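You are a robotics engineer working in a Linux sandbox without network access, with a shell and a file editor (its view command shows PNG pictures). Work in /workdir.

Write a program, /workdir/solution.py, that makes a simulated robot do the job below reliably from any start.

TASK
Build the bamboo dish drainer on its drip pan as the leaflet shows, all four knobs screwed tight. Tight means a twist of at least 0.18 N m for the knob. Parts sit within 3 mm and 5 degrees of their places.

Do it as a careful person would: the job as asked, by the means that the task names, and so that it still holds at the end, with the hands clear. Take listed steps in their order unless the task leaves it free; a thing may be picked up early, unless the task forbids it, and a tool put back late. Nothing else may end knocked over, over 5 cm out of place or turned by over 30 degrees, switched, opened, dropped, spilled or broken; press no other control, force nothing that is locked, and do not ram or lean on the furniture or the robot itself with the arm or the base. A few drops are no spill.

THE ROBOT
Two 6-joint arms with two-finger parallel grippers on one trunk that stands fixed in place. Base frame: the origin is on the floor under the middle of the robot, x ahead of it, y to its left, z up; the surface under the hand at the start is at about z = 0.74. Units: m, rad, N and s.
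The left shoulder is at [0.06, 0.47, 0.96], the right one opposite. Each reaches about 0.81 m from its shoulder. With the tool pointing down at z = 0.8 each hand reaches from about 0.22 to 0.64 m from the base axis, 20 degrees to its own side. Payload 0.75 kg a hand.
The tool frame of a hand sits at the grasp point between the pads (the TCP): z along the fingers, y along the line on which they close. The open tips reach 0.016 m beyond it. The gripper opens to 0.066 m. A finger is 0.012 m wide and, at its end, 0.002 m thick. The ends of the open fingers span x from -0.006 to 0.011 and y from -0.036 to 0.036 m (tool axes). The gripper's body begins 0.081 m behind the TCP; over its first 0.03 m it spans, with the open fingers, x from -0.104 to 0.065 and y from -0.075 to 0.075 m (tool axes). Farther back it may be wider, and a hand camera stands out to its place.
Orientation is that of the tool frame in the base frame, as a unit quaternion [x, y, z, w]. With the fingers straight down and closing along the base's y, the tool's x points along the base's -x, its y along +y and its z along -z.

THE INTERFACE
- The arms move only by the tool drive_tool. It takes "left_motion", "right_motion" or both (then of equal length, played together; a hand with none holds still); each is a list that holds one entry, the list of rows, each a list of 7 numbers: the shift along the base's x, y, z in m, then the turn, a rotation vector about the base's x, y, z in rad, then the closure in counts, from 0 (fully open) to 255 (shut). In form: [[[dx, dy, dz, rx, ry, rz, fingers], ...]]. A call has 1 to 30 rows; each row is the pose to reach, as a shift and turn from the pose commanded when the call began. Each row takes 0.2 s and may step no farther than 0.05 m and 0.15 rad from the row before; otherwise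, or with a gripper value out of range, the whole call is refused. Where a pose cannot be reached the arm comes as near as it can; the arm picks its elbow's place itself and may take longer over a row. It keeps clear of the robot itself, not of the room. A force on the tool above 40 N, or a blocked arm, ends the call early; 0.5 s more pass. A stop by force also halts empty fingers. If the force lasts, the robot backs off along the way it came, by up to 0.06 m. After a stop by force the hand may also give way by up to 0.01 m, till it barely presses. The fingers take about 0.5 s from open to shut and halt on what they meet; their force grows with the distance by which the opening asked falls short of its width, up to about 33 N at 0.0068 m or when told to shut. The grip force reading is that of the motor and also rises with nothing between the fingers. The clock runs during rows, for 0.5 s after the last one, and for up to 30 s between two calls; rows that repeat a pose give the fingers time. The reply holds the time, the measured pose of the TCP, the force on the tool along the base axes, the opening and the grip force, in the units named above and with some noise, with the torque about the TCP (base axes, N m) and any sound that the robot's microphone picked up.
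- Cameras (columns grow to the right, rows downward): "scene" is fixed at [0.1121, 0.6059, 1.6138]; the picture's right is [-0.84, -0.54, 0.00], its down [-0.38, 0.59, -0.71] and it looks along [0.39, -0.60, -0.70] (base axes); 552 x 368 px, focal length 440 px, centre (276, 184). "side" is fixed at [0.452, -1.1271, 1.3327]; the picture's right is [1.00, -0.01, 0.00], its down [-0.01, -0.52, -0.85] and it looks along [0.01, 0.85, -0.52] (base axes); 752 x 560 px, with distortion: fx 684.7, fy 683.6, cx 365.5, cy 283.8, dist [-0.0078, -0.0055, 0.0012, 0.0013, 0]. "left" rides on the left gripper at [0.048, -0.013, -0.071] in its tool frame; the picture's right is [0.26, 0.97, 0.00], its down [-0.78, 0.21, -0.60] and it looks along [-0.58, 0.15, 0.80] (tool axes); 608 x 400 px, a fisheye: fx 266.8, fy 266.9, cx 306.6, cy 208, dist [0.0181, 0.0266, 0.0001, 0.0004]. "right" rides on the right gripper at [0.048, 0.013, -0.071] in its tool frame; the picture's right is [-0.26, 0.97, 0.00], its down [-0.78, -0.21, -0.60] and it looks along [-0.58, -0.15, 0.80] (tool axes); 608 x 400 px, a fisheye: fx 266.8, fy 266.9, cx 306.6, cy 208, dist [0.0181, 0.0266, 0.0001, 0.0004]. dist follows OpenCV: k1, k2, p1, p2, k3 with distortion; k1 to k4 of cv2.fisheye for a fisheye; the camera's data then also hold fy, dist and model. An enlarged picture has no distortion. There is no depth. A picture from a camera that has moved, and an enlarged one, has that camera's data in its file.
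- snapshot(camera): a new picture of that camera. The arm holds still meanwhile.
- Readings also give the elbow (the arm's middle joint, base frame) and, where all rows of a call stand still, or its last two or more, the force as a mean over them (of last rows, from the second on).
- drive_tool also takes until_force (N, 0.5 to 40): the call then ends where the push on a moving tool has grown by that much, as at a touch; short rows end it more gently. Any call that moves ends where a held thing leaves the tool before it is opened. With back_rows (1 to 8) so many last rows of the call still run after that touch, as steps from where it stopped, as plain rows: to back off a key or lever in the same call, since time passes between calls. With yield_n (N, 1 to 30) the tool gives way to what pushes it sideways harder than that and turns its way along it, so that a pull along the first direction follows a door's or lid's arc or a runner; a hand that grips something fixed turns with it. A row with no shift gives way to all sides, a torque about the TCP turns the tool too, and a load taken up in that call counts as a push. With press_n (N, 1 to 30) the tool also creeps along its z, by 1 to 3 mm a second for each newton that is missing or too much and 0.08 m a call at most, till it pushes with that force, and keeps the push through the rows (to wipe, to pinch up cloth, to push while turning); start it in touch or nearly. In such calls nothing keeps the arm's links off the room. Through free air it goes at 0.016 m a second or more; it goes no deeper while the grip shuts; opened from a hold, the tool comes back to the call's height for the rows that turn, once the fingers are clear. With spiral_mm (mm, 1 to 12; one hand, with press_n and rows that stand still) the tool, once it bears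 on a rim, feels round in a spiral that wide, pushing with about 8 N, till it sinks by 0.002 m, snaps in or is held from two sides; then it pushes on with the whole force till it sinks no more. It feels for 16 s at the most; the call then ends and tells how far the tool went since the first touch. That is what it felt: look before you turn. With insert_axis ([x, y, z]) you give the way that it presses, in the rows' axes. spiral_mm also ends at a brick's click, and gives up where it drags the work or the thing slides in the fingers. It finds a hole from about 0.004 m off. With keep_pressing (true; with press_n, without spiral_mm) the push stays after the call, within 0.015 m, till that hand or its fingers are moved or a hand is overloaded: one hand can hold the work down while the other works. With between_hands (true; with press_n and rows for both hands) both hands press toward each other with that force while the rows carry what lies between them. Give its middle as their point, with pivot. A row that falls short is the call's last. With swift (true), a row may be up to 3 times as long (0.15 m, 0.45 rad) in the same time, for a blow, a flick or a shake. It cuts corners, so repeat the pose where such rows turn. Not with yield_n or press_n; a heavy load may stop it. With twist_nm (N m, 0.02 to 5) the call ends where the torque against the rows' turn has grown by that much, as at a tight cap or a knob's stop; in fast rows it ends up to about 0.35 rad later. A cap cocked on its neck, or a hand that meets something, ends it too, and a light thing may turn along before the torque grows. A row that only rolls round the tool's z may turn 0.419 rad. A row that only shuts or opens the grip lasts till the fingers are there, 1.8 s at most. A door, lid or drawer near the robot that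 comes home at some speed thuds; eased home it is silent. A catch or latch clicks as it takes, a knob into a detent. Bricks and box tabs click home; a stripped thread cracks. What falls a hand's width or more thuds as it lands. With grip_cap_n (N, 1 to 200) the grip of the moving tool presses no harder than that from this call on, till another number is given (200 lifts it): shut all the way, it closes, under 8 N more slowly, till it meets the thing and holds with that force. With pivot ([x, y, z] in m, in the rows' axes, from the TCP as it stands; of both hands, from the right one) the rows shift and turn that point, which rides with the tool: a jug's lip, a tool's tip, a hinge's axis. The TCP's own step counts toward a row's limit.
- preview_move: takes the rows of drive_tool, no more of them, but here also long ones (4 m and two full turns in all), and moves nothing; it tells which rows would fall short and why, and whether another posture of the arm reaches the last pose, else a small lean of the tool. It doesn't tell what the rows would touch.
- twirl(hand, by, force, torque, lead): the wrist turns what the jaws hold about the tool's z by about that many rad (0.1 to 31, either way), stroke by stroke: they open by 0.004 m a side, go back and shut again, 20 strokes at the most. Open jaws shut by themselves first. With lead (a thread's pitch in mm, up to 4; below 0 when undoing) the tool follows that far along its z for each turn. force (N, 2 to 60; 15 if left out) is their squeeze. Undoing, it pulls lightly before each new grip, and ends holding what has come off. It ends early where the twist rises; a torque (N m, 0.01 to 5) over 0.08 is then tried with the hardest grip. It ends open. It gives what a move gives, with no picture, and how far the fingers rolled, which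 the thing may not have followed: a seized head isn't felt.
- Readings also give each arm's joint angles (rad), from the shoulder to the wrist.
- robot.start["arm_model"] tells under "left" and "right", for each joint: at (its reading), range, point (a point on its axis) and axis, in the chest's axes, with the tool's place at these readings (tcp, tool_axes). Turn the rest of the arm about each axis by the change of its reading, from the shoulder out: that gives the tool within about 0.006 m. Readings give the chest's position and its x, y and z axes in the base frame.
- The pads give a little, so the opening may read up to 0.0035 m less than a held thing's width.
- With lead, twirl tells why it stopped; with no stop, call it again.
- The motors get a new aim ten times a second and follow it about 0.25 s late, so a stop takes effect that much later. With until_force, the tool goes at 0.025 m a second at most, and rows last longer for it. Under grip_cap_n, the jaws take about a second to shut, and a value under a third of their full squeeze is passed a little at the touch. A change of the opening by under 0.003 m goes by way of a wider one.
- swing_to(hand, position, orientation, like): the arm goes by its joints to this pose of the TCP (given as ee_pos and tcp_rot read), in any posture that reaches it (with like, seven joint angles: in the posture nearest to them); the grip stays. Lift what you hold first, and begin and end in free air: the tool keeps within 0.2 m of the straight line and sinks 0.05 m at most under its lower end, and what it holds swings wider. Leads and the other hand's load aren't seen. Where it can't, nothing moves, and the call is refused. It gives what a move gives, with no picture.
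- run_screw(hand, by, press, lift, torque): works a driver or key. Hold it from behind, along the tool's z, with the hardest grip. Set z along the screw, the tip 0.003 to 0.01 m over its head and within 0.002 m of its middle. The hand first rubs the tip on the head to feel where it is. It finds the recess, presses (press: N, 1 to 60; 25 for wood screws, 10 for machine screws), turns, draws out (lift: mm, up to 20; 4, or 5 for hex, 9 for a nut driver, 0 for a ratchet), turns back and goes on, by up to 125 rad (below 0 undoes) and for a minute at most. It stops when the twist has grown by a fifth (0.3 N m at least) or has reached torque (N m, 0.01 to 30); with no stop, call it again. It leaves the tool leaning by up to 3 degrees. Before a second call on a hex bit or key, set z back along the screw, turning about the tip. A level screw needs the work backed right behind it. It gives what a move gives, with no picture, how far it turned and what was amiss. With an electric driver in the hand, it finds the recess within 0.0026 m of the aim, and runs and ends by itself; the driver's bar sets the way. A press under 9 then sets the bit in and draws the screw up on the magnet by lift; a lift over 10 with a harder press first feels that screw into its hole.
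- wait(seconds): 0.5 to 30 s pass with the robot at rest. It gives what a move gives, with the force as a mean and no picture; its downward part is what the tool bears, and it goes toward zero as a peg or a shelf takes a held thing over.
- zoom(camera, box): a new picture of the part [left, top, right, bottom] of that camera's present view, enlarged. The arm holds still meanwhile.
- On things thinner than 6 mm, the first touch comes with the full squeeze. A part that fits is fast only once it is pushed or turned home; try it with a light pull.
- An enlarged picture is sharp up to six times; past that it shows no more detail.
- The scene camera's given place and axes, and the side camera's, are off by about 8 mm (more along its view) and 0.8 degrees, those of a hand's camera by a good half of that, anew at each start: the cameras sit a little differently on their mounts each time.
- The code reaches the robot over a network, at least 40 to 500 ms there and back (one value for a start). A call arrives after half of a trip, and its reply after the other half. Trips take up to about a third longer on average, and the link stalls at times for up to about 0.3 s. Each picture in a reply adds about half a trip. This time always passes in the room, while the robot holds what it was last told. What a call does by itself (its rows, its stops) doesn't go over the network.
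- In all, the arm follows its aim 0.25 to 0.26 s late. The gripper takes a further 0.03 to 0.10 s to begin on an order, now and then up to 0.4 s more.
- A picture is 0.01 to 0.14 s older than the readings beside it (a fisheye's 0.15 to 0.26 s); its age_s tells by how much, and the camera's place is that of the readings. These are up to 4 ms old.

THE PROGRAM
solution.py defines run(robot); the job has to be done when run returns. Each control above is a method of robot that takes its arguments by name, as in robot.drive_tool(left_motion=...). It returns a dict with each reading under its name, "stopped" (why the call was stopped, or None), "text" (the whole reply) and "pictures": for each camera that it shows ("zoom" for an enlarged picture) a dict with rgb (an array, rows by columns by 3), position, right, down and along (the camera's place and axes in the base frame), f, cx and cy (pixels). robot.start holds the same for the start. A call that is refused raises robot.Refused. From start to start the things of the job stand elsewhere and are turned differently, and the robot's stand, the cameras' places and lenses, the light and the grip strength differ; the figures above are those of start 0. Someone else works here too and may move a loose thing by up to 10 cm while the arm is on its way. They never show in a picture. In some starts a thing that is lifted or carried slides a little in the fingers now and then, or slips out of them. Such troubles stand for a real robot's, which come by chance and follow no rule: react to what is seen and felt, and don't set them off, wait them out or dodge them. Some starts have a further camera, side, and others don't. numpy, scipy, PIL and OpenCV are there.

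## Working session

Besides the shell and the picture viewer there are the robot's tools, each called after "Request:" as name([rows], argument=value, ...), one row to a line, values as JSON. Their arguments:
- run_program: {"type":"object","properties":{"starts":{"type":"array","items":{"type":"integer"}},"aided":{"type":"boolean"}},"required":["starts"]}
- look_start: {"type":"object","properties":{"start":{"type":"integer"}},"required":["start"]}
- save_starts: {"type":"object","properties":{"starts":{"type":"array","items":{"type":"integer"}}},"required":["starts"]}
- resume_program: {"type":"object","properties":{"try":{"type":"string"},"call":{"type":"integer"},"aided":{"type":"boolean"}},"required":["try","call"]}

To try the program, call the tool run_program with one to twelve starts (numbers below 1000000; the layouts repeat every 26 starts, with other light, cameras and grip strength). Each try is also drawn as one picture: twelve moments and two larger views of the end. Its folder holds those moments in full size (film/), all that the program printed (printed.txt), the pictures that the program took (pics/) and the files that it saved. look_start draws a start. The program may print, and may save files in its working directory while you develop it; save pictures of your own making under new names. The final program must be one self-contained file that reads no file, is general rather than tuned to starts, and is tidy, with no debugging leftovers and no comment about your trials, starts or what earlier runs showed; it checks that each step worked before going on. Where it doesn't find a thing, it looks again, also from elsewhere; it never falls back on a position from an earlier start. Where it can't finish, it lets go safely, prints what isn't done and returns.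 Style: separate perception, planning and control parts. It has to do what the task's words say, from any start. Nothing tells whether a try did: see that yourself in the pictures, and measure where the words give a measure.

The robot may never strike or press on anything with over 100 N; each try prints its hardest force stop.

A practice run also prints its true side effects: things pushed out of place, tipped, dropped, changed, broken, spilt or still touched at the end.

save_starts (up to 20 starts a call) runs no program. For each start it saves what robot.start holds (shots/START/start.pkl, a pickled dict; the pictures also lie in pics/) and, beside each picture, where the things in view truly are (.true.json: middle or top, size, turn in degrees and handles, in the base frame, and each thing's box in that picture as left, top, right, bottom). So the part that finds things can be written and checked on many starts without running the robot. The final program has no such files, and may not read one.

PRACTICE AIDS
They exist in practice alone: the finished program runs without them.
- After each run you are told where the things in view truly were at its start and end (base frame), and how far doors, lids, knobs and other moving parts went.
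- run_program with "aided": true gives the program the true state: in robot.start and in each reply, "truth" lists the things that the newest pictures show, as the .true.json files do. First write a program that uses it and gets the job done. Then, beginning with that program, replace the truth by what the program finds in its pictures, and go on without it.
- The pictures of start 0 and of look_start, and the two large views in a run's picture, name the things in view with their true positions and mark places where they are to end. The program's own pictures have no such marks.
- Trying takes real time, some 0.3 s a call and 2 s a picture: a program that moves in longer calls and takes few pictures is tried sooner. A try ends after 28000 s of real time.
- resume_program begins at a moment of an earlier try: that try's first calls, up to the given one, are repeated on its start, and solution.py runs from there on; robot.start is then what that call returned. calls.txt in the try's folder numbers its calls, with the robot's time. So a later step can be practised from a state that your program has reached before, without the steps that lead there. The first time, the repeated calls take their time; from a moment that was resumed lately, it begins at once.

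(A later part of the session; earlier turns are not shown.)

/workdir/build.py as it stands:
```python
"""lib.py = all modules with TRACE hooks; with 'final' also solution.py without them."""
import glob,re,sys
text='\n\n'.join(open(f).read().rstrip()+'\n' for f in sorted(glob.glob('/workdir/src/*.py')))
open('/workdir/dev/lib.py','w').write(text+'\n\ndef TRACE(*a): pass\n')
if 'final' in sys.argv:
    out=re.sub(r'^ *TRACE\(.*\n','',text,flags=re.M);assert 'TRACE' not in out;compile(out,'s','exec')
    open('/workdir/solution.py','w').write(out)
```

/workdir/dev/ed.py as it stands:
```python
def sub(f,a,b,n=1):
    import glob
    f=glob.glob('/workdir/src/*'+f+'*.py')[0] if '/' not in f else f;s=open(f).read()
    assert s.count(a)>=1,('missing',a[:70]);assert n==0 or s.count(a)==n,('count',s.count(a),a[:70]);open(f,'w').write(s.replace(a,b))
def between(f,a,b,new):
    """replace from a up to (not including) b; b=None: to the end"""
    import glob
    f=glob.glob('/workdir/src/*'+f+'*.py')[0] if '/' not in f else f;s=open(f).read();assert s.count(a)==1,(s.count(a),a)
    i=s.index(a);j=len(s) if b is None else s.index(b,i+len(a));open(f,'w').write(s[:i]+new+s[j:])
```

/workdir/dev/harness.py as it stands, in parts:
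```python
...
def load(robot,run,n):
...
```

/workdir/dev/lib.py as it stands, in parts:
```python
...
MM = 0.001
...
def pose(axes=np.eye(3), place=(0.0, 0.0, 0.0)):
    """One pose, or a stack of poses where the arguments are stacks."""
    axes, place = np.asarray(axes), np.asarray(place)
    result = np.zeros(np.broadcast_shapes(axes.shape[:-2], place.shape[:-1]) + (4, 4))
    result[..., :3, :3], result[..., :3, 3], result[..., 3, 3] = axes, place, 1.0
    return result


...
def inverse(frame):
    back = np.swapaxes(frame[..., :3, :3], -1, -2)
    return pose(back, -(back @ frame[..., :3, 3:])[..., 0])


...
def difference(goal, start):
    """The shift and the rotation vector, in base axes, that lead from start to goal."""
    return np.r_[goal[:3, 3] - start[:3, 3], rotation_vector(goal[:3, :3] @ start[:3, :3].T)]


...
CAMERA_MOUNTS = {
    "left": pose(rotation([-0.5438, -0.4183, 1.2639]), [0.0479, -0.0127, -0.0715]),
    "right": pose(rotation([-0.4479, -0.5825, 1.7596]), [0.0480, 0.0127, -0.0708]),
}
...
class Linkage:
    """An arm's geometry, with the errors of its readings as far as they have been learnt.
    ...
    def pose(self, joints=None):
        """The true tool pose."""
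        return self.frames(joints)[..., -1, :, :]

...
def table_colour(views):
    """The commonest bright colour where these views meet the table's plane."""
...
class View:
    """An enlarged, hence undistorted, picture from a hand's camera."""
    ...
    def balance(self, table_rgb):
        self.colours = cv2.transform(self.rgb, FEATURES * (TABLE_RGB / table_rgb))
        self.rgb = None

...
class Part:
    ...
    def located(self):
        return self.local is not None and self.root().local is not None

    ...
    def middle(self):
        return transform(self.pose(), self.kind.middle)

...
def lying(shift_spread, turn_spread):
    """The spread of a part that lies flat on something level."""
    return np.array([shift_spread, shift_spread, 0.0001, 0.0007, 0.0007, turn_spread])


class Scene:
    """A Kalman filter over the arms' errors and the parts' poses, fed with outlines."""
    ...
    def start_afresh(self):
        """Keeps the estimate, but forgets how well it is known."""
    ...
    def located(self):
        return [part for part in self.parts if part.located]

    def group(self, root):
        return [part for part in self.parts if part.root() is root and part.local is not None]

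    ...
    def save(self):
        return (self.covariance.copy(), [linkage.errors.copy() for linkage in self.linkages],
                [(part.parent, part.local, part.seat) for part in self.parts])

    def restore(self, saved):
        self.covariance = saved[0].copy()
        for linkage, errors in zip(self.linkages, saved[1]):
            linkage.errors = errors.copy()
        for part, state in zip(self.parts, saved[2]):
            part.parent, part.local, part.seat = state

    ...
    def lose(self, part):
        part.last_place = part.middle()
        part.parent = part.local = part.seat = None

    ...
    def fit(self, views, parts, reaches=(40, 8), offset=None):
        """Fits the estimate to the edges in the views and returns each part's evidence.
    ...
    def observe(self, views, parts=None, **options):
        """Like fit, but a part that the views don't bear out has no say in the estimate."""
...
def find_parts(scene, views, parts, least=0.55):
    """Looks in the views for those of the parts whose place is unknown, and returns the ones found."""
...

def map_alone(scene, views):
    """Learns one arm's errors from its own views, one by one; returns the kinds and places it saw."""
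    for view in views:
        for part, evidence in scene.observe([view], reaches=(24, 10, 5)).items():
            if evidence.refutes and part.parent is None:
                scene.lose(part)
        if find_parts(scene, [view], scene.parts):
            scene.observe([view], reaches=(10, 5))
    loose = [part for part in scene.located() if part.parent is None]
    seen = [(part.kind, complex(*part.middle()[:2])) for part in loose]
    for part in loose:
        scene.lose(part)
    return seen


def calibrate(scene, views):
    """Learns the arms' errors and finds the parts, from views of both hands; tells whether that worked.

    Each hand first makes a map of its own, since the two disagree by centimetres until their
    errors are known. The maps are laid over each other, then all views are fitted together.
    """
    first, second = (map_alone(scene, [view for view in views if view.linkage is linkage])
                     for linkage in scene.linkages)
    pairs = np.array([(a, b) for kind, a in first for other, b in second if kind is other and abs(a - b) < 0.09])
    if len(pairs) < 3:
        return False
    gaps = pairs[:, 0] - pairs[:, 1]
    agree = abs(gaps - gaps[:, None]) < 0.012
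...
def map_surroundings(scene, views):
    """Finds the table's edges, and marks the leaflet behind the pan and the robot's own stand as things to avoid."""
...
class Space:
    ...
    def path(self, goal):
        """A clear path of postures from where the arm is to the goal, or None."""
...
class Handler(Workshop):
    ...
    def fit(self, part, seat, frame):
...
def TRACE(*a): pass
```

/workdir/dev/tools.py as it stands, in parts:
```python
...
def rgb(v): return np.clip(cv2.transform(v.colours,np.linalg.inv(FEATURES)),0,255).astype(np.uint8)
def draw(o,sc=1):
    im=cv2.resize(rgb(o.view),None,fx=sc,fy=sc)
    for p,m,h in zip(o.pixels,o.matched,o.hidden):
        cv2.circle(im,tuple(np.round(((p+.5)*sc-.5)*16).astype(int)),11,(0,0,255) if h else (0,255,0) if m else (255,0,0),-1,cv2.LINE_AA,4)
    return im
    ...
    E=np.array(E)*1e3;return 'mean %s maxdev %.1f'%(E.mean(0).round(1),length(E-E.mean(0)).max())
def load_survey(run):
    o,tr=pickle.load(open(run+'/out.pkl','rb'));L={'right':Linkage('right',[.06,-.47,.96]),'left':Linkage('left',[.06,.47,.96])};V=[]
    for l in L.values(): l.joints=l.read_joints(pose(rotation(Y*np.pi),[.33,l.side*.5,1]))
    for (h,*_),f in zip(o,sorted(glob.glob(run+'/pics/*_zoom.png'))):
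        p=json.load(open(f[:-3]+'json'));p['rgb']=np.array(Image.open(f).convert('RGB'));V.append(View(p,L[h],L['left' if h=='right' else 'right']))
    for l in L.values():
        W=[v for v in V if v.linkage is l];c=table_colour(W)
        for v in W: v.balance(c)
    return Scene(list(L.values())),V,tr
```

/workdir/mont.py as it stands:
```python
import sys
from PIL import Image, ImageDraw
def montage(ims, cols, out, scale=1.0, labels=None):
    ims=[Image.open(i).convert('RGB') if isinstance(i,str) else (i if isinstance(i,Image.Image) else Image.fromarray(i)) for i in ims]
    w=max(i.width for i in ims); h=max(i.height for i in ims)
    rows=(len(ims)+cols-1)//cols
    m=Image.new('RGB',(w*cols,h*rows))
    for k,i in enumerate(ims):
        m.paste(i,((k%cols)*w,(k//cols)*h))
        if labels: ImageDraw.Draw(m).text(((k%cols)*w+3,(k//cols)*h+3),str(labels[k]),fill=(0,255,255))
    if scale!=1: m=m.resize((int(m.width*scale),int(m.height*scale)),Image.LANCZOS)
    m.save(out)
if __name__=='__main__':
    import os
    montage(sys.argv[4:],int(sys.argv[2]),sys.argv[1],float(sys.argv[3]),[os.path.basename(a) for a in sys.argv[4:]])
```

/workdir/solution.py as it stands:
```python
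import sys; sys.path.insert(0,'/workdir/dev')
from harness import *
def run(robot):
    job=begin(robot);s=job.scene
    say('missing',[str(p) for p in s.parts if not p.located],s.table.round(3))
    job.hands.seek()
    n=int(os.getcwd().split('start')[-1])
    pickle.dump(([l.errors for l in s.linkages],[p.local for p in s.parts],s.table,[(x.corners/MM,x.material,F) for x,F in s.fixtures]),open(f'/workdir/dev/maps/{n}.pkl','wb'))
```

Request:
run_program(starts=[17,18,19,20,23,24,25], aided=true)

```text
start 17: the program ran to its end; ended at 62 s after 34 calls; force stops 0; side effects: none; picture: runs/024_start17/film.png
truly, at the start (base frame, m): drip pan middle [0.571, -0.194, 0.753], turned -90.0 degrees; end frame middle [0.591, -0.414, 0.75], turned -89.0 degrees; end frame middle [0.697, -0.603, 0.75], turned -97.0 degrees; slat middle [0.544, -0.022, 0.748], turned 4.0 degrees; slat middle [0.556, 0.02, 0.748], turned 0.0 degrees; slat middle [0.591, 0.06, 0.748], turned -2.0 degrees; slat middle [0.511, 0.11, 0.748], turned -1.0 degrees; slat middle [0.55, 0.145, 0.748], turned 0.0 degrees; four-peg rail middle [0.539, 0.297, 0.747], turned 174.0 degrees; long peg middle [0.451, -0.422, 0.803], turned -92.0 degrees; long peg middle [0.449, -0.464, 0.803], turned -92.0 degrees; long peg middle [0.447, -0.506, 0.803], turned -92.0 degrees; long peg middle [0.446, -0.548, 0.803], turned -92.0 degrees; three-peg rail middle [0.421, -0.227, 0.747], turned -89.0 degrees; short peg middle [0.408, -0.441, 0.786], turned -92.0 degrees; short peg middle [0.406, -0.483, 0.786], turned -92.0 degrees
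truly, at the end (base frame, m): drip pan middle [0.571, -0.194, 0.753], turned -90.0 degrees; end frame middle [0.591, -0.414, 0.75], turned -89.0 degrees; end frame middle [0.697, -0.603, 0.75], turned -97.0 degrees; slat middle [0.544, -0.022, 0.748], turned 4.0 degrees; slat middle [0.556, 0.02, 0.748], turned 0.0 degrees; slat middle [0.591, 0.06, 0.748], turned -2.0 degrees; slat middle [0.511, 0.11, 0.748], turned -1.0 degrees; slat middle [0.55, 0.145, 0.748], turned 0.0 degrees; four-peg rail middle [0.539, 0.297, 0.747], turned 174.0 degrees; long peg middle [0.451, -0.422, 0.803], turned -92.0 degrees; long peg middle [0.449, -0.464, 0.803], turned -92.0 degrees; long peg middle [0.447, -0.506, 0.803], turned -92.0 degrees; long peg middle [0.446, -0.548, 0.803], turned -92.0 degrees; three-peg rail middle [0.421, -0.227, 0.747], turned -89.0 degrees; short peg middle [0.408, -0.441, 0.786], turned -92.0 degrees; short peg middle [0.406, -0.483, 0.786], turned -92.0 degrees

start 18: the program ran to its end; ended at 58 s after 34 calls; force stops 0; side effects: none; picture: runs/024_start18/film.png
truly, at the start (base frame, m): drip pan middle [0.546, -0.16, 0.753], turned -90.0 degrees; end frame middle [0.584, -0.399, 0.75], turned -90.0 degrees; end frame middle [0.59, -0.568, 0.75], turned -79.0 degrees; slat middle [0.621, 0.029, 0.748], turned -4.0 degrees; slat middle [0.579, 0.072, 0.748], turned -1.0 degrees; slat middle [0.595, 0.114, 0.748], turned 4.0 degrees; slat middle [0.559, 0.163, 0.748], turned 1.0 degrees; slat middle [0.559, 0.211, 0.748], turned -6.0 degrees; four-peg rail middle [0.69, 0.317, 0.747], turned -7.0 degrees; long peg middle [0.441, -0.427, 0.803], turned -98.0 degrees; long peg middle [0.436, -0.468, 0.803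], turned -98.0 degrees; long peg middle [0.43, -0.51, 0.803], turned -98.0 degrees; long peg middle [0.425, -0.552, 0.803], turned -98.0 degrees; three-peg rail middle [0.408, -0.15, 0.747], turned -90.0 degrees; short peg middle [0.397, -0.442, 0.786], turned -98.0 degrees; short peg middle [0.391, -0.484, 0.786], turned -98.0 degrees
truly, at the end (base frame, m): drip pan middle [0.546, -0.16, 0.753], turned -90.0 degrees; end frame middle [0.584, -0.399, 0.75], turned -90.0 degrees; end frame middle [0.59, -0.568, 0.75], turned -79.0 degrees; slat middle [0.621, 0.029, 0.748], turned -4.0 degrees; slat middle [0.579, 0.072, 0.748], turned -1.0 degrees; slat middle [0.595, 0.114, 0.748], turned 4.0 degrees; slat middle [0.559, 0.163, 0.748], turned 1.0 degrees; slat middle [0.559, 0.211, 0.748], turned -6.0 degrees; four-peg rail middle [0.69, 0.317, 0.747], turned -7.0 degrees; long peg middle [0.441, -0.427, 0.803], turned -98.0 degrees; long peg middle [0.436, -0.468, 0.803], turned -98.0 degrees; long peg middle [0.43, -0.51, 0.803], turned -98.0 degrees; long peg middle [0.425, -0.552, 0.803], turned -98.0 degrees; three-peg rail middle [0.408, -0.15, 0.747], turned -90.0 degrees; short peg middle [0.397, -0.442, 0.786], turned -98.0 degrees; short peg middle [0.391, -0.484, 0.786], turned -98.0 degrees

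start 19: the program ran to its end; ended at 51 s after 34 calls; force stops 0; side effects: none; picture: runs/024_start19/film.png
truly, at the start (base frame, m): drip pan middle [0.511, -0.111, 0.753], turned -95.0 degrees; end frame middle [0.549, -0.349, 0.75], turned -89.0 degrees; end frame middle [0.583, -0.522, 0.75], turned -113.0 degrees; slat middle [0.506, 0.069, 0.748], turned -4.0 degrees; slat middle [0.497, 0.127, 0.748], turned -3.0 degrees; slat middle [0.579, 0.175, 0.748], turned 179.0 degrees; slat middle [0.492, 0.213, 0.748], turned -1.0 degrees; slat middle [0.462, 0.273, 0.748], turned 0.0 degrees; four-peg rail middle [0.489, 0.306, 0.747], turned 0.0 degrees; long peg middle [0.359, -0.308, 0.803], turned -84.0 degrees; long peg middle [0.364, -0.35, 0.803], turned -84.0 degrees; long peg middle [0.368, -0.392, 0.803], turned -84.0 degrees; long peg middle [0.372, -0.434, 0.803], turned -84.0 degrees; three-peg rail middle [0.349, -0.096, 0.747], turned -85.0 degrees; short peg middle [0.32, -0.333, 0.786], turned -84.0 degrees; short peg middle [0.324, -0.375, 0.786], turned -84.0 degrees
truly, at the end (base frame, m): drip pan middle [0.511, -0.111, 0.753], turned -95.0 degrees; end frame middle [0.549, -0.349, 0.75], turned -89.0 degrees; end frame middle [0.583, -0.522, 0.75], turned -113.0 degrees; slat middle [0.506, 0.069, 0.748], turned -4.0 degrees; slat middle [0.497, 0.127, 0.748], turned -3.0 degrees; slat middle [0.579, 0.175, 0.748], turned 179.0 degrees; slat middle [0.492, 0.213, 0.748], turned -1.0 degrees; slat middle [0.462, 0.273, 0.748], turned 0.0 degrees; four-peg rail middle [0.489, 0.306, 0.747], turned 0.0 degrees; long peg middle [0.359, -0.308, 0.803], turned -84.0 degrees; long peg middle [0.364, -0.35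, 0.803], turned -84.0 degrees; long peg middle [0.368, -0.392, 0.803], turned -84.0 degrees; long peg middle [0.372, -0.434, 0.803], turned -84.0 degrees; three-peg rail middle [0.349, -0.096, 0.747], turned -85.0 degrees; short peg middle [0.32, -0.333, 0.786], turned -84.0 degrees; short peg middle [0.324, -0.375, 0.786], turned -84.0 degrees

start 20: the program ran to its end; ended at 60 s after 34 calls; force stops 0; side effects: none; picture: runs/024_start20/film.png
truly, at the start (base frame, m): drip pan middle [0.565, -0.219, 0.753], turned -92.0 degrees; end frame middle [0.562, -0.438, 0.75], turned -88.0 degrees; end frame middle [0.576, -0.605, 0.75], turned -93.0 degrees; slat middle [0.497, -0.034, 0.748], turned 0.0 degrees; slat middle [0.517, 0.03, 0.748], turned 0.0 degrees; slat middle [0.553, 0.062, 0.748], turned 1.0 degrees; slat middle [0.481, 0.095, 0.748], turned 0.0 degrees; slat middle [0.542, 0.137, 0.748], turned 4.0 degrees; four-peg rail middle [0.598, 0.313, 0.747], turned 168.0 degrees; long peg middle [0.421, -0.446, 0.803], turned -103.0 degrees; long peg middle [0.412, -0.487, 0.803], turned -103.0 degrees; long peg middle [0.403, -0.528, 0.803], turned -103.0 degrees; long peg middle [0.394, -0.569, 0.803], turned -103.0 degrees; three-peg rail middle [0.381, -0.22, 0.747], turned 73.0 degrees; short peg middle [0.376, -0.457, 0.786], turned -103.0 degrees; short peg middle [0.367, -0.498, 0.786], turned -103.0 degrees
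truly, at the end (base frame, m): drip pan middle [0.565, -0.219, 0.753], turned -92.0 degrees; end frame middle [0.562, -0.438, 0.75], turned -88.0 degrees; end frame middle [0.576, -0.605, 0.75], turned -93.0 degrees; slat middle [0.497, -0.034, 0.748], turned 0.0 degrees; slat middle [0.517, 0.03, 0.748], turned 0.0 degrees; slat middle [0.553, 0.062, 0.748], turned 1.0 degrees; slat middle [0.481, 0.095, 0.748], turned 0.0 degrees; slat middle [0.542, 0.137, 0.748], turned 4.0 degrees; four-peg rail middle [0.598, 0.313, 0.747], turned 168.0 degrees; long peg middle [0.421, -0.446, 0.803], turned -103.0 degrees; long peg middle [0.412, -0.487, 0.803], turned -103.0 degrees; long peg middle [0.403, -0.528, 0.803], turned -103.0 degrees; long peg middle [0.394, -0.569, 0.803], turned -103.0 degrees; three-peg rail middle [0.381, -0.22, 0.747], turned 73.0 degrees; short peg middle [0.376, -0.457, 0.786], turned -103.0 degrees; short peg middle [0.367, -0.498, 0.786], turned -103.0 degrees

start 23: the program crashed; ended at 65 s after 34 calls; force stops 0; side effects: none; picture: runs/024_start23/film.png
truly, at the start (base frame, m): drip pan middle [0.592, -0.093, 0.753], turned -87.0 degrees; end frame middle [0.588, -0.315, 0.75], turned -89.0 degrees; end frame middle [0.621, -0.471, 0.75], turned -92.0 degrees; slat middle [0.486, 0.081, 0.748], turned 177.0 degrees; slat middle [0.556, 0.12, 0.748], turned 0.0 degrees; slat middle [0.619, 0.173, 0.748], turned -180.0 degrees; slat middle [0.569, 0.208, 0.748], turned 3.0 degrees; slat middle [0.548, 0.268, 0.748], turned -3.0 degrees; four-peg rail middle [0.485, 0.387, 0.747], turned -148.0 degrees; long peg middle [0.412, -0.304, 0.803], turned -87.0 degrees; long peg middle [0.415, -0.346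, 0.803], turned -87.0 degrees; long peg middle [0.417, -0.388, 0.803], turned -87.0 degrees; long peg middle [0.419, -0.43, 0.803], turned -87.0 degrees; three-peg rail middle [0.413, -0.125, 0.747], turned -94.0 degrees; short peg middle [0.371, -0.327, 0.786], turned -87.0 degrees; short peg middle [0.374, -0.369, 0.786], turned -87.0 degrees
truly, at the end (base frame, m): drip pan middle [0.592, -0.093, 0.753], turned -87.0 degrees; end frame middle [0.588, -0.315, 0.75], turned -89.0 degrees; end frame middle [0.621, -0.471, 0.75], turned -92.0 degrees; slat middle [0.486, 0.081, 0.748], turned 177.0 degrees; slat middle [0.556, 0.12, 0.748], turned 0.0 degrees; slat middle [0.619, 0.173, 0.748], turned -180.0 degrees; slat middle [0.569, 0.208, 0.748], turned 3.0 degrees; slat middle [0.548, 0.268, 0.748], turned -3.0 degrees; four-peg rail middle [0.485, 0.387, 0.747], turned -148.0 degrees; long peg middle [0.412, -0.304, 0.803], turned -87.0 degrees; long peg middle [0.415, -0.346, 0.803], turned -87.0 degrees; long peg middle [0.417, -0.388, 0.803], turned -87.0 degrees; long peg middle [0.419, -0.43, 0.803], turned -87.0 degrees; three-peg rail middle [0.413, -0.125, 0.747], turned -94.0 degrees; short peg middle [0.371, -0.327, 0.786], turned -87.0 degrees; short peg middle [0.374, -0.369, 0.786], turned -87.0 degrees
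Traceback (most recent call last):
  File "solution.py", line 4, in run
    job=begin(robot);s=job.scene
  File "/workdir/dev/harness.py", line 60, in begin
    H.job=Job(robot);H.job.get_bearings();return H.job
                     ~~~~~~~~~~~~~~~~~~^^
  File "/workdir/dev/lib.py", line 2192, in get_bearings
    raise Setback("the parts can't be made out")
lib.Setback: the parts can't be made out

start 24: the program ran to its end; ended at 51 s after 34 calls; force stops 0; side effects: none; picture: runs/024_start24/film.png
truly, at the start (base frame, m): drip pan middle [0.63, -0.058, 0.753], turned -93.0 degrees; end frame middle [0.615, -0.283, 0.75], turned -89.0 degrees; end frame middle [0.713, -0.434, 0.75], turned -83.0 degrees; slat middle [0.612, 0.139, 0.748], turned -1.0 degrees; slat middle [0.619, 0.18, 0.748], turned -2.0 degrees; slat middle [0.605, 0.219, 0.748], turned 1.0 degrees; slat middle [0.666, 0.262, 0.748], turned 178.0 degrees; slat middle [0.594, 0.296, 0.748], turned -1.0 degrees; four-peg rail middle [0.598, 0.335, 0.747], turned -1.0 degrees; long peg middle [0.458, -0.255, 0.803], turned -84.0 degrees; long peg middle [0.462, -0.296, 0.803], turned -84.0 degrees; long peg middle [0.466, -0.338, 0.803], turned -84.0 degrees; long peg middle [0.47, -0.38, 0.803], turned -84.0 degrees; three-peg rail middle [0.434, -0.019, 0.747], turned 110.0 degrees; short peg middle [0.418, -0.28, 0.786], turned -84.0 degrees; short peg middle [0.422, -0.321, 0.786], turned -84.0 degrees
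truly, at the end (base frame, m): drip pan middle [0.63, -0.058, 0.753], turned -93.0 degrees; end frame middle [0.615, -0.283, 0.75], turned -89.0 degrees; end frame middle [0.713, -0.434, 0.75], turned -83.0 degrees; slat middle [0.612, 0.139, 0.748], turned -1.0 degrees; slat middle [0.619, 0.18, 0.748], turned -2.0 degrees; slat middle [0.605, 0.219, 0.748], turned 1.0 degrees; slat middle [0.666, 0.262, 0.748], turned 178.0 degrees; slat middle [0.594, 0.296, 0.748], turned -1.0 degrees; four-peg rail middle [0.598, 0.335, 0.747], turned -1.0 degrees; long peg middle [0.458, -0.255, 0.803], turned -84.0 degrees; long peg middle [0.462, -0.296, 0.803], turned -84.0 degrees; long peg middle [0.466, -0.338, 0.803], turned -84.0 degrees; long peg middle [0.47, -0.38, 0.803], turned -84.0 degrees; three-peg rail middle [0.434, -0.019, 0.747], turned 110.0 degrees; short peg middle [0.418, -0.28, 0.786], turned -84.0 degrees; short peg middle [0.422, -0.321, 0.786], turned -84.0 degrees

start 25: the program ran to its end; ended at 58 s after 34 calls; force stops 0; side effects: none; picture: runs/024_start25/film.png
truly, at the start (base frame, m): drip pan middle [0.534, -0.255, 0.753], turned -85.0 degrees; end frame middle [0.534, -0.487, 0.75], turned -95.0 degrees; end frame middle [0.585, -0.672, 0.75], turned -97.0 degrees; slat middle [0.517, -0.077, 0.748], turned 2.0 degrees; slat middle [0.515, -0.027, 0.748], turned 4.0 degrees; slat middle [0.441, 0.024, 0.748], turned -1.0 degrees; slat middle [0.501, 0.06, 0.748], turned 1.0 degrees; slat middle [0.502, 0.092, 0.748], turned 0.0 degrees; four-peg rail middle [0.509, 0.138, 0.747], turned 1.0 degrees; long peg middle [0.369, -0.474, 0.803], turned -86.0 degrees; long peg middle [0.372, -0.516, 0.803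], turned -86.0 degrees; long peg middle [0.375, -0.558, 0.803], turned -86.0 degrees; long peg middle [0.378, -0.6, 0.803], turned -86.0 degrees; three-peg rail middle [0.344, -0.292, 0.747], turned 78.0 degrees; short peg middle [0.329, -0.498, 0.786], turned -86.0 degrees; short peg middle [0.332, -0.54, 0.786], turned -86.0 degrees
truly, at the end (base frame, m): drip pan middle [0.534, -0.255, 0.753], turned -85.0 degrees; end frame middle [0.534, -0.487, 0.75], turned -95.0 degrees; end frame middle [0.585, -0.672, 0.75], turned -97.0 degrees; slat middle [0.517, -0.077, 0.748], turned 2.0 degrees; slat middle [0.515, -0.027, 0.748], turned 4.0 degrees; slat middle [0.441, 0.024, 0.748], turned -1.0 degrees; slat middle [0.501, 0.06, 0.748], turned 1.0 degrees; slat middle [0.502, 0.092, 0.748], turned 0.0 degrees; four-peg rail middle [0.509, 0.138, 0.747], turned 1.0 degrees; long peg middle [0.369, -0.474, 0.803], turned -86.0 degrees; long peg middle [0.372, -0.516, 0.803], turned -86.0 degrees; long peg middle [0.375, -0.558, 0.803], turned -86.0 degrees; long peg middle [0.378, -0.6, 0.803], turned -86.0 degrees; three-peg rail middle [0.344, -0.292, 0.747], turned 78.0 degrees; short peg middle [0.329, -0.498, 0.786], turned -86.0 degrees; short peg middle [0.332, -0.54, 0.786], turned -86.0 degrees
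```

```bash
cd /workdir; for d in runs/023_* runs/024_*; do echo -n "$d "; grep missing $d/log.txt 2>/dev/null || echo; done
python3 - <<'E'
import re
s=open('dev/tools.py').read()
i=s.index('def load_survey')
s=s[:i]+'''def load_survey(run):
    L={'right':Linkage('right',[.06,-.47,.96]),'left':Linkage('left',[.06,.47,.96])};V=[]
    for l in L.values(): l.joints=np.array([.2*l.side,-.35,1.95,0,1.4,0])
    for h,f in zip(['right']*8+['left']*8,sorted(glob.glob(run+'/pics/*_zoom.png'))):
        p=json.load(open(f[:-3]+'json'));p['rgb']=np.array(Image.open(f).convert('RGB'));V.append(View(p,L[h],L['left' if h=='right' else 'right']))
    for l in L.values():
        W=[v for v in V if v.linkage is l];c=table_colour(W)
        for v in W: v.balance(c)
    return Scene(list(L.values())),V
'''
open('dev/tools.py','w').write(s)
E
cat > dev/c1.py <<'E'
from tools import *
s,V=load_survey(sys.argv[1])
def tr(tag,*a):
    if tag=='calibrated': print({p.kind.name[:6]+str(i):(e.points,round(e.share,2)) for i,(p,e) in enumerate(a[0].items())})
lib.TRACE=tr
ma=lib.map_alone
def m2(s,v):
    r=ma(s,v);print(v[0].linkage.name,[(k.name[:5],np.round(c,3)) for k,c in r],v[0].linkage.errors*1e3);return r
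lib.map_alone=m2
np.set_printoptions(legacy='1.25')
print(calibrate(s,V));montage([rgb(v) for v in V],4,'/workdir/pics/m1.png',.55)
E
cd dev; timeout 200 python3 c1.py ../runs/024_start23
```

```text
runs/023_start10 [34] missing [] [0.3 -0.8 0.7 0.6]
runs/023_start11 [34] missing [] [0.3 -0.7 0.7 0.6]
runs/023_start12 [34] missing ['slat', 'knob'] [0.3 -0.8 0.7 0.5]
runs/023_start13 [34] missing [] [0.2 -0.8 0.7 0.5]
runs/023_start14 [34] missing [] [0.4 -0.7 0.7 0.6]
runs/023_start15 [34] missing [] [0.3 -0.8 0.7 0.5]
runs/023_start16 [34] missing [] [0.3 -0.8 0.7 0.5]
runs/024_start17 [34] missing [] [0.3 -0.8 0.7 0.5]
runs/024_start18 [34] missing [] [0.3 -0.8 0.7 0.5]
runs/024_start19 [34] missing [] [0.3 -0.7 0.6 0.6]
runs/024_start20 [34] missing [] [0.3 -0.8 0.7 0.4]
runs/024_start23 
runs/024_start24 [34] missing [] [0.4 -0.7 0.7 0.6]
runs/024_start25 [34] missing [] [0.3 -0.9 0.7 0.4]
right [('drip ', (0.587-0.091j)), ('peg b', (0.392-0.366j)), ('three', (0.41-0.123j)), ('end f', (0.619-0.469j)), ('end f', (0.585-0.313j)), ('slat', (0.551+0.121j)), ('slat', (0.481+0.082j)), ('slat', (0.563+0.208j)), ('slat', (0.614+0.173j)), ('slat', (0.541+0.267j)), ('knob', (0.347-0.032j)), ('knob', (0.357+0.221j)), ('knob', (0.349-0.121j)), ('knob', (0.378+0.276j))] [ -7.555  -4.427   1.737  40.848  12.453 -54.587   1.583  -0.868  -0.018   0.042   6.147  -0.     -2.542  -2.013  12.063  -2.377  -0.558   0.095]
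left [('end f', (0.542-0.351j)), ('slat', (0.506+0.154j)), ('slat', (0.558+0.23j)), ('knob', (0.357+0.246j)), ('knob', (0.299-0.048j)), ('knob', (0.33+0.167j)), ('knob', (0.38+0.298j))] [ -5.973 -17.662   4.106   2.914  37.18   43.124   4.516  -3.461  10.538  -6.866  21.917  -0.     -3.221  -7.012   0.415  -6.705   2.722  -0.827]
{'drip p0': (1040, 0.56), 'peg bl1': (355, 0.88), 'three-2': (784, 0.62), 'end fr3': (626, 0.79), 'end fr4': (1035, 0.73), 'slat5': (905, 0.53), 'slat6': (924, 0.5), 'slat7': (832, 0.36), 'knob8': (201, 0.47), 'long p9': (131, 0.84), 'long p10': (106, 0.89), 'long p11': (110, 0.95), 'long p12': (122, 0.96), 'short 13': (62, 0.81), 'short 14': (61, 0.83), 'short 15': (62, 0.86), 'slat16': (453, 0.31), 'slat17': (948, 0.33)}
False
```

View /workdir/pics/m1.png

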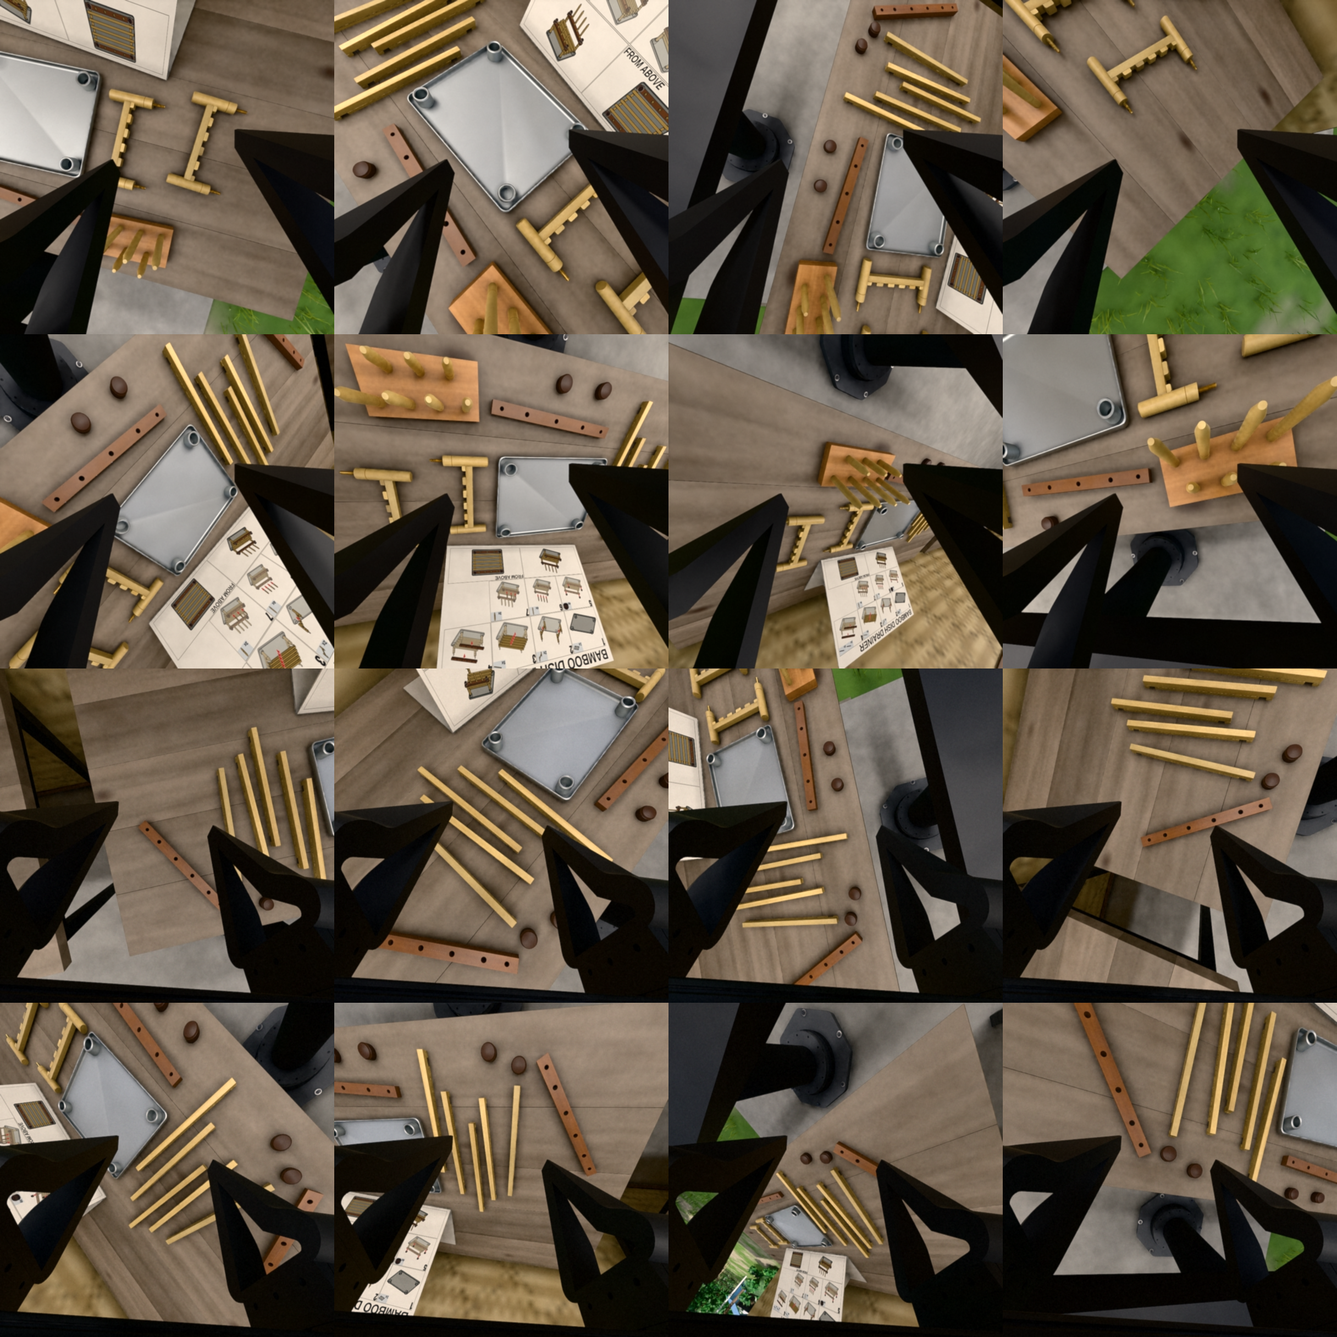

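```bash
cd /workdir && python3 - <<'E'
import sys;sys.path.insert(0,'dev')
from ed import *
between('d_','def map_alone','def calibrate','''def map_alone(scene, views):
    """Learns one arm's errors from its own views; returns the kinds and places of what it saw.

    The views are taken in one by one, and again in another order if they end up at odds.
    """
    blank, trials = scene.save(), []
    for first in np.roll(range(len(views)), -1):
        scene.restore(blank)
        for view in views[first:] + views[:first]:
            for part, evidence in scene.observe([view], reaches=(24, 10, 5)).items():
                if evidence.refutes and part.parent is None:
                    scene.lose(part)
            if find_parts(scene, [view], scene.parts):
                scene.observe([view], reaches=(10, 5))
        shares = [item.share for item in scene.fit(views, scene.lying(), (6,)).values()]
        trials.append((sum(shares) - len(shares) / 2, scene.save()))
        TRACE("alone", shares)
        if len(shares) > 7 and np.mean(shares) > 0.8:
            break
    scene.restore(max(trials, key=lambda trial: trial[0])[1])
    seen = [(part.kind, complex(*part.middle()[:2])) for part in scene.lying()]
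    for part in scene.lying():
        scene.lose(part)
    return seen


''')
sub('d_','''    def group(self, root):''','''    def lying(self):
        return [part for part in self.located() if part.parent is None]

    def group(self, root):''')
E
python3 build.py
cat > dev/c2.py <<'E'
"""calibration on saved surveys, with the joint errors drawn anew"""
from tools import *
n=int(sys.argv[1]);run=glob.glob(f'/workdir/runs/0[12][034]_start{n}');run=[r for r in run if r.split('/')[-1][:3] in('010','023','024')][0]
out=[]
lib.TRACE=lambda tag,*a: out.append('%d/%.2f'%(len(a[0]),np.mean(a[0]))) if tag=='alone' else out.append('all %.2f'%np.mean([e.share for e in a[0].values()])) if tag=='calibrated' else None
E=None
for seed in range(int(sys.argv[2])):
    s,V=load_survey(run);t=time.time();out.clear()
    if E is not None:
        rng=np.random.default_rng(seed+100*n)
        for l,e in zip(s.linkages,E):
            d=e-rng.normal(size=6)*[.012,.015,.015,.04,.035,.055]
            for v in V:
                if v.linkage is l: v.joints=v.joints+d
    ok=calibrate(s,V)
    if seed==0:
        E=[l.errors[:6].copy() for l in s.linkages];out.append(str((np.array(E)*1e3).round().astype(int).tolist()))
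        if ok and not os.path.exists(f'maps/{n}.pkl'):
            map_surroundings(s,V);pickle.dump(([l.errors for l in s.linkages],[p.local for p in s.parts],s.table,[(x.corners/MM,x.material,F) for x,F in s.fixtures]),open(f'/workdir/dev/maps/{n}.pkl','wb'))
    print(n,seed,ok,[str(p) for p in s.parts if p.local is None],*out,'%.0fs'%(time.time()-t),flush=True)
E
mkdir -p /tmp/c2 && cp dev/{lib,tools,c2}.py /tmp/c2/ && cd dev && (echo 23 $(seq 0 22) 24 25 | xargs -n1 -P2 -I{} true; for n in 23 $(seq 0 22) 24 25; do echo $n 3; done | nohup xargs -L1 -P2 timeout 400 python3 c2.py > /tmp/c2/out.txt 2>&1 &) ; sleep 100; cat /tmp/c2/out.txt
```

```text
0 0 True [] 14/0.92 13/0.95 all 0.92 [[-14, 7, -2, 63, -11, 17], [10, -2, -5, -15, 22, 29]] 12s
23 0 True [] 14/0.92 13/0.90 all 0.92 [[-16, -6, 2, 40, 13, -53], [-12, 2, -5, 20, -17, -51]] 14s
0 1 True [] 14/0.92 13/0.95 all 0.92 15s
23 1 True [] 14/0.93 13/0.90 all 0.92 13s
23 2 True [] 14/0.93 13/0.90 all 0.92 13s
0 2 True [] 14/0.93 13/0.95 all 0.92 16s
1 0 True [] 15/0.81 11/0.91 all 0.87 [[5, -2, -4, -12, -6, -48], [-5, 5, -14, 47, 22, 55]] 14s
2 0 True [] 14/0.88 13/0.92 all 0.92 [[0, -1, 11, -25, 30, 7], [21, 4, 0, -82, 19, 67]] 15s
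1 1 True [] 15/0.81 11/0.91 all 0.87 13s
2 1 True [] 14/0.92 13/0.91 all 0.93 13s
1 2 True [] 15/0.80 11/0.91 all 0.87 14s
2 2 True [] 13/0.92 13/0.92 all 0.93 14s
3 0 True [] 14/0.92 13/0.91 all 0.92 [[8, 4, -1, -29, -31, -39], [-4, 0, -2, 19, -41, -40]] 12sxargs: warning: options --max-args and --replace/-I/-i are mutually exclusive, ignoring previous --max-args value
```

```bash
cd /workdir && sleep 420; grep -v "True \[\] [0-9/.]* [0-9/.]* all 0.9" /tmp/c2/out.txt | cut -c1-150; wc -l /tmp/c2/out.txt; python3 - <<'E'
import pickle
print([ (n,round(float(pickle.load(open(f'/workdir/dev/maps/{n}.pkl','rb'))[2][0,0]),3)) for n in range(26)])
E
```

```text
1 0 True [] 15/0.81 11/0.91 all 0.87 [[5, -2, -4, -12, -6, -48], [-5, 5, -14, 47, 22, 55]] 14s
1 1 True [] 15/0.81 11/0.91 all 0.87 13s
1 2 True [] 15/0.80 11/0.91 all 0.87 14s
3 1 True [] 8/0.33 13/0.91 12/0.92 all 0.92 26s
5 0 True [] 13/0.84 9/0.29 13/0.76 13/0.82 all 0.89 [[-11, 4, -7, 84, -23, -29], [0, -2, -10, 55, 56, -11]] 27s
5 1 True [] 14/0.83 8/0.75 13/0.77 12/0.79 13/0.80 all 0.89 33s
5 2 True [] 8/0.36 13/0.61 13/0.81 11/0.79 12/0.74 12/0.81 all 0.90 41s
9 0 True [] 11/0.92 14/0.80 15/0.85 all 0.94 [[-5, -3, -1, 23, -10, -69], [19, -14, -10, -54, 38, 26]] 15s
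10 1 True [] 9/0.38 6/0.42 13/0.85 12/0.92 all 0.92 32s
12 0 True ['slat', 'knob'] 7/0.50 5/0.58 9/0.47 7/0.45 10/0.50 10/0.55 8/0.56 9/0.66 7/0.25 8/0.27 7/0.29 12/0.25 10/0.40 10/0.26 4/0.20 7/0.30 all 0.
17 2 True [] 14/0.92 9/0.20 12/0.93 all 0.92 17s
12 1 True [] 10/0.49 8/0.58 10/0.32 7/0.49 11/0.43 10/0.54 10/0.59 10/0.54 9/0.27 9/0.41 6/0.26 12/0.25 10/0.50 9/0.29 8/0.37 9/0.29 all 0.78 117s
59 /tmp/c2/out.txt
[(0, 0.358), (1, 0.31), (2, 0.254), (3, 0.314), (4, 0.306), (5, 0.3), (6, 0.31), (7, 0.352), (8, 0.358), (9, 0.308), (10, 0.302), (11, 0.306), (12, 0.292), (13, 0.25), (14, 0.354), (15, 0.262), (16, 0.348), (17, 0.302), (18, 0.306), (19, 0.256), (20, 0.308), (21, 0.314), (22, 0.358), (23, 0.31), (24, 0.352), (25, 0.254)]
```

```bash
cd /workdir/dev && cat > c3.py <<'E'
from tools import *
n=int(sys.argv[1]);run=[r for r in glob.glob(f'/workdir/runs/0*_start{n}') if r.split('/')[-1][:3] in('010','023','024')][0]
s,V=load_survey(run);E,P,*_=pickle.load(open(f'maps/{n}.pkl','rb'))
for l,e in zip(s.linkages,E): l.errors=e;print(e*1e3)
for p,l in zip(s.parts,P): p.local=l
O=[];lib.TRACE=lambda t,*a: O.append(a[0]) if t=='fit' else 0
s.start_afresh();e=s.fit(V,s.located(),(10,5));print([(p.kind.name[:5],v.points,round(float(v.share),2)) for p,v in e.items()])
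montage([draw(O[-1][k]) for k in (0,1,4,9,12,13)],3,'/workdir/pics/m1.png',.75)
E
timeout 100 python3 c3.py 12
```

```text
[-10.339 -31.854  12.99  -15.799  43.499 -50.457  -3.655  13.525  -5.922  -9.498  23.123  -0.      1.355   2.436  -5.763   6.508   3.818   3.571]
[ 42.548 -50.835  20.873 -45.333  75.89   -9.507   2.576 -14.978 -30.394   8.439   8.07    0.002  -2.572   8.26  -17.969   1.316   0.644   1.697]
[('drip ', 896, 0.75), ('peg b', 275, 0.8), ('four-', 913, 0.61), ('three', 599, 0.81), ('end f', 768, 0.84), ('end f', 171, 0.87), ('slat', 930, 0.75), ('slat', 946, 0.72), ('slat', 781, 0.76), ('slat', 691, 0.75), ('slat', 693, 0.67), ('knob', 185, 0.83), ('knob', 218, 0.87), ('knob', 148, 0.93), ('knob', 202, 0.93), ('long ', 133, 0.88), ('long ', 122, 0.9), ('long ', 94, 0.94), ('long ', 71, 0.96), ('short', 79, 0.72), ('short', 65, 0.79), ('short', 54, 0.88)]
```

View /workdir/pics/m1.png

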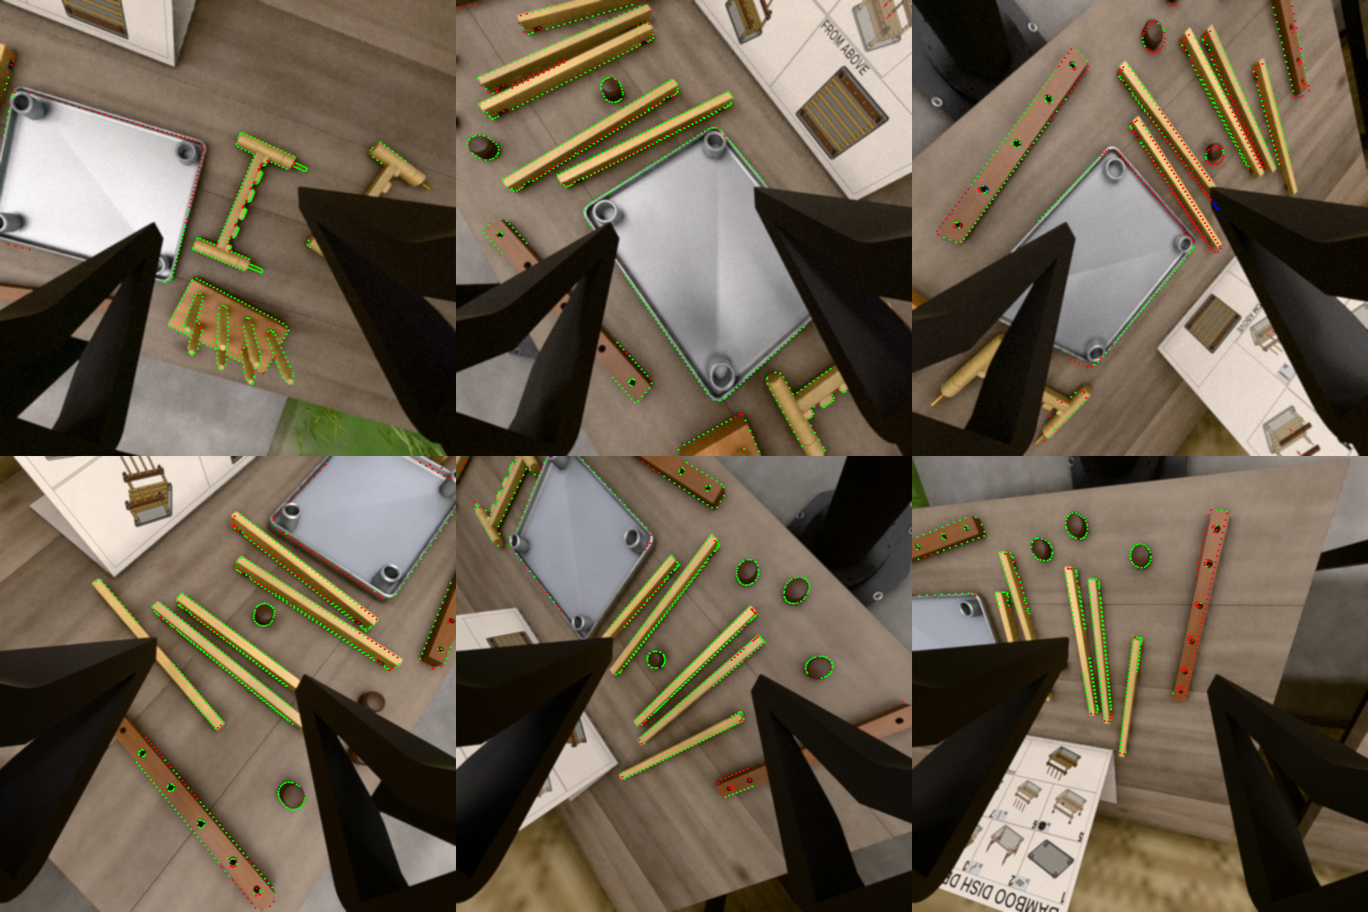

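```bash
cd /workdir/dev && cat > c4.py <<'E'
from tools import *
for f in sorted(glob.glob('/workdir/shots/*/start.pkl'),key=lambda f:int(f.split('/')[-2])):
    st=pickle.load(open(f,'rb'));o=[]
    for h in('right','left'):
        T=pose(Rotation.from_quat(st[h+'_tcp_rot']).as_matrix(),st[h+'_ee_pos']);p=st['pictures'][h]
        u,_,v=np.linalg.svd(np.array([p['right'],p['down'],p['along']]).T);C=pose(u@v,p['position'])
        o+=[(difference(inverse(T)@C,CAMERA_MOUNTS[h])*1e3).round().astype(int),round(p['f'])]
    print(f.split('/')[-2],*o,st['chest position'],np.round(st['arm_model']['left']['point'][1],3))
E
python3 c4.py
```

```text
0 [ 0  0  0 -1  0  0] 267 [1 1 0 2 0 0] 267 [0.0001, -0.0001, 0.9602] [0.06 0.47 0.  ]
1 [0 0 0 2 1 0] 267 [-1  0  0  1 -1  1] 267 [-0.0, -0.0001, 0.9599] [0.06 0.47 0.  ]
2 [ 0  0  0 -1 -2 -1] 267 [-1  1  0  0 -2 -2] 267 [-0.0001, 0.0, 0.9601] [0.06 0.47 0.  ]
3 [0 0 0 1 0 1] 267 [ 1  1  0  0 -2  0] 267 [-0.0, 0.0, 0.9602] [0.06 0.47 0.  ]
4 [ 0  0  0  1  0 -1] 267 [ 1  0  0  0 -1 -1] 267 [0.0, -0.0, 0.9598] [0.06 0.47 0.  ]
5 [ 0  0  0 -2  2  0] 267 [ 0  1  0 -1  2  1] 267 [-0.0001, 0.0002, 0.9602] [0.06 0.47 0.  ]
6 [ 0  0  0  1 -1  0] 267 [ 0 -1  0 -1  0  0] 267 [-0.0001, -0.0001, 0.9603] [0.06 0.47 0.  ]
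7 [ 0  0  0  0 -1  1] 267 [ 0  1  0  0 -3  0] 267 [0.0, 0.0001, 0.96] [0.06 0.47 0.  ]
8 [ 0  0  0  0 -2  2] 267 [-1  0  0  1 -1  1] 267 [-0.0, -0.0001, 0.9601] [0.06 0.47 0.  ]
9 [ 0  0  0 -1  0  1] 267 [-1  0  0 -1  0  1] 267 [-0.0002, -0.0003, 0.9601] [0.06 0.47 0.  ]
10 [0 0 0 1 0 0] 267 [-1  0  0  1  1 -1] 267 [0.0, 0.0001, 0.9601] [0.06 0.47 0.  ]
11 [ 0  0  0  0  2 -1] 267 [ 0 -1  0 -1  3 -1] 267 [-0.0002, 0.0, 0.96] [0.06 0.47 0.  ]
12 [ 0  0  0  1  0 -1] 267 [ 1  1  0  1  0 -1] 267 [0.0002, -0.0001, 0.96] [0.06 0.47 0.  ]
13 [ 0  0  0 -1  0 -1] 267 [ 0  1  0  0  1 -2] 267 [0.0001, -0.0002, 0.9599] [0.06 0.47 0.  ]
14 [0 0 0 0 0 1] 267 [ 1  0  0 -1 -1  0] 267 [-0.0002, 0.0001, 0.9601] [0.06 0.47 0.  ]
15 [ 0  0  0  0  1 -1] 267 [ 1 -1  0  1  2  1] 267 [-0.0001, 0.0, 0.9599] [0.06 0.47 0.  ]
16 [ 0  0  0 -1  0 -1] 267 [ 1  0  0 -2 -2  0] 267 [-0.0, 0.0001, 0.96] [0.06 0.47 0.  ]
17 [0 0 0 0 0 2] 267 [ 0 -1  0  0  2  1] 267 [0.0001, -0.0, 0.9601] [0.06 0.47 0.  ]
18 [0 0 0 1 0 0] 267 [ 0  1  0  2 -1  0] 267 [-0.0001, 0.0001, 0.9598] [0.06 0.47 0.  ]
19 [ 0  0  0  0  0 -1] 267 [ 2 -1  0  0  1 -2] 267 [0.0001, -0.0001, 0.96] [0.06 0.47 0.  ]
20 [ 0  0  0 -2  0  0] 267 [-1 -1  0  0 -1  0] 267 [-0.0, 0.0001, 0.96] [0.06 0.47 0.  ]
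21 [ 0  0  0  1  2 -1] 267 [-1  1  0  1  1 -1] 267 [-0.0, -0.0, 0.9599] [0.06 0.47 0.  ]
22 [ 0  0  0  0  0 -1] 267 [-1  0  0 -1  1 -1] 267 [-0.0, -0.0, 0.96] [0.06 0.47 0.  ]
23 [ 0  0  0  0 -1  1] 267 [ 0  0  0 -1  0  1] 267 [-0.0001, -0.0, 0.9602] [0.06 0.47 0.  ]
24 [ 0  0  0  0 -2  1] 267 [ 0 -1  0  0 -2  1] 267 [0.0, -0.0, 0.9598] [0.06 0.47 0.  ]
25 [0 0 0 0 0 0] 267 [-1  0  0 -1  2  1] 267 [-0.0, -0.0001, 0.9599] [0.06 0.47 0.  ]
26 [ 0  0  0  0  0 -1] 267 [1 1 0 1 1 0] 267 [-0.0002, 0.0002, 0.96] [0.06 0.47 0.  ]
27 [ 0  0  0  1  0 -1] 267 [ 1  0  0  0  0 -1] 267 [-0.0001, -0.0, 0.96] [0.06 0.47 0.  ]
31 [ 0  0  0  0 -1  0] 267 [ 0 -1  0  0  0 -1] 267 [0.0001, -0.0001, 0.96] [0.06 0.47 0.  ]
52 [ 0  0  0  0 -1  2] 267 [ 0 -1  0  1 -2  1] 267 [0.0001, 0.0001, 0.96] [0.06 0.47 0.  ]
57 [ 0  0  0 -2  0 -1] 267 [-1  0  0  0 -1  0] 267 [-0.0001, 0.0002, 0.9601] [0.06 0.47 0.  ]
```

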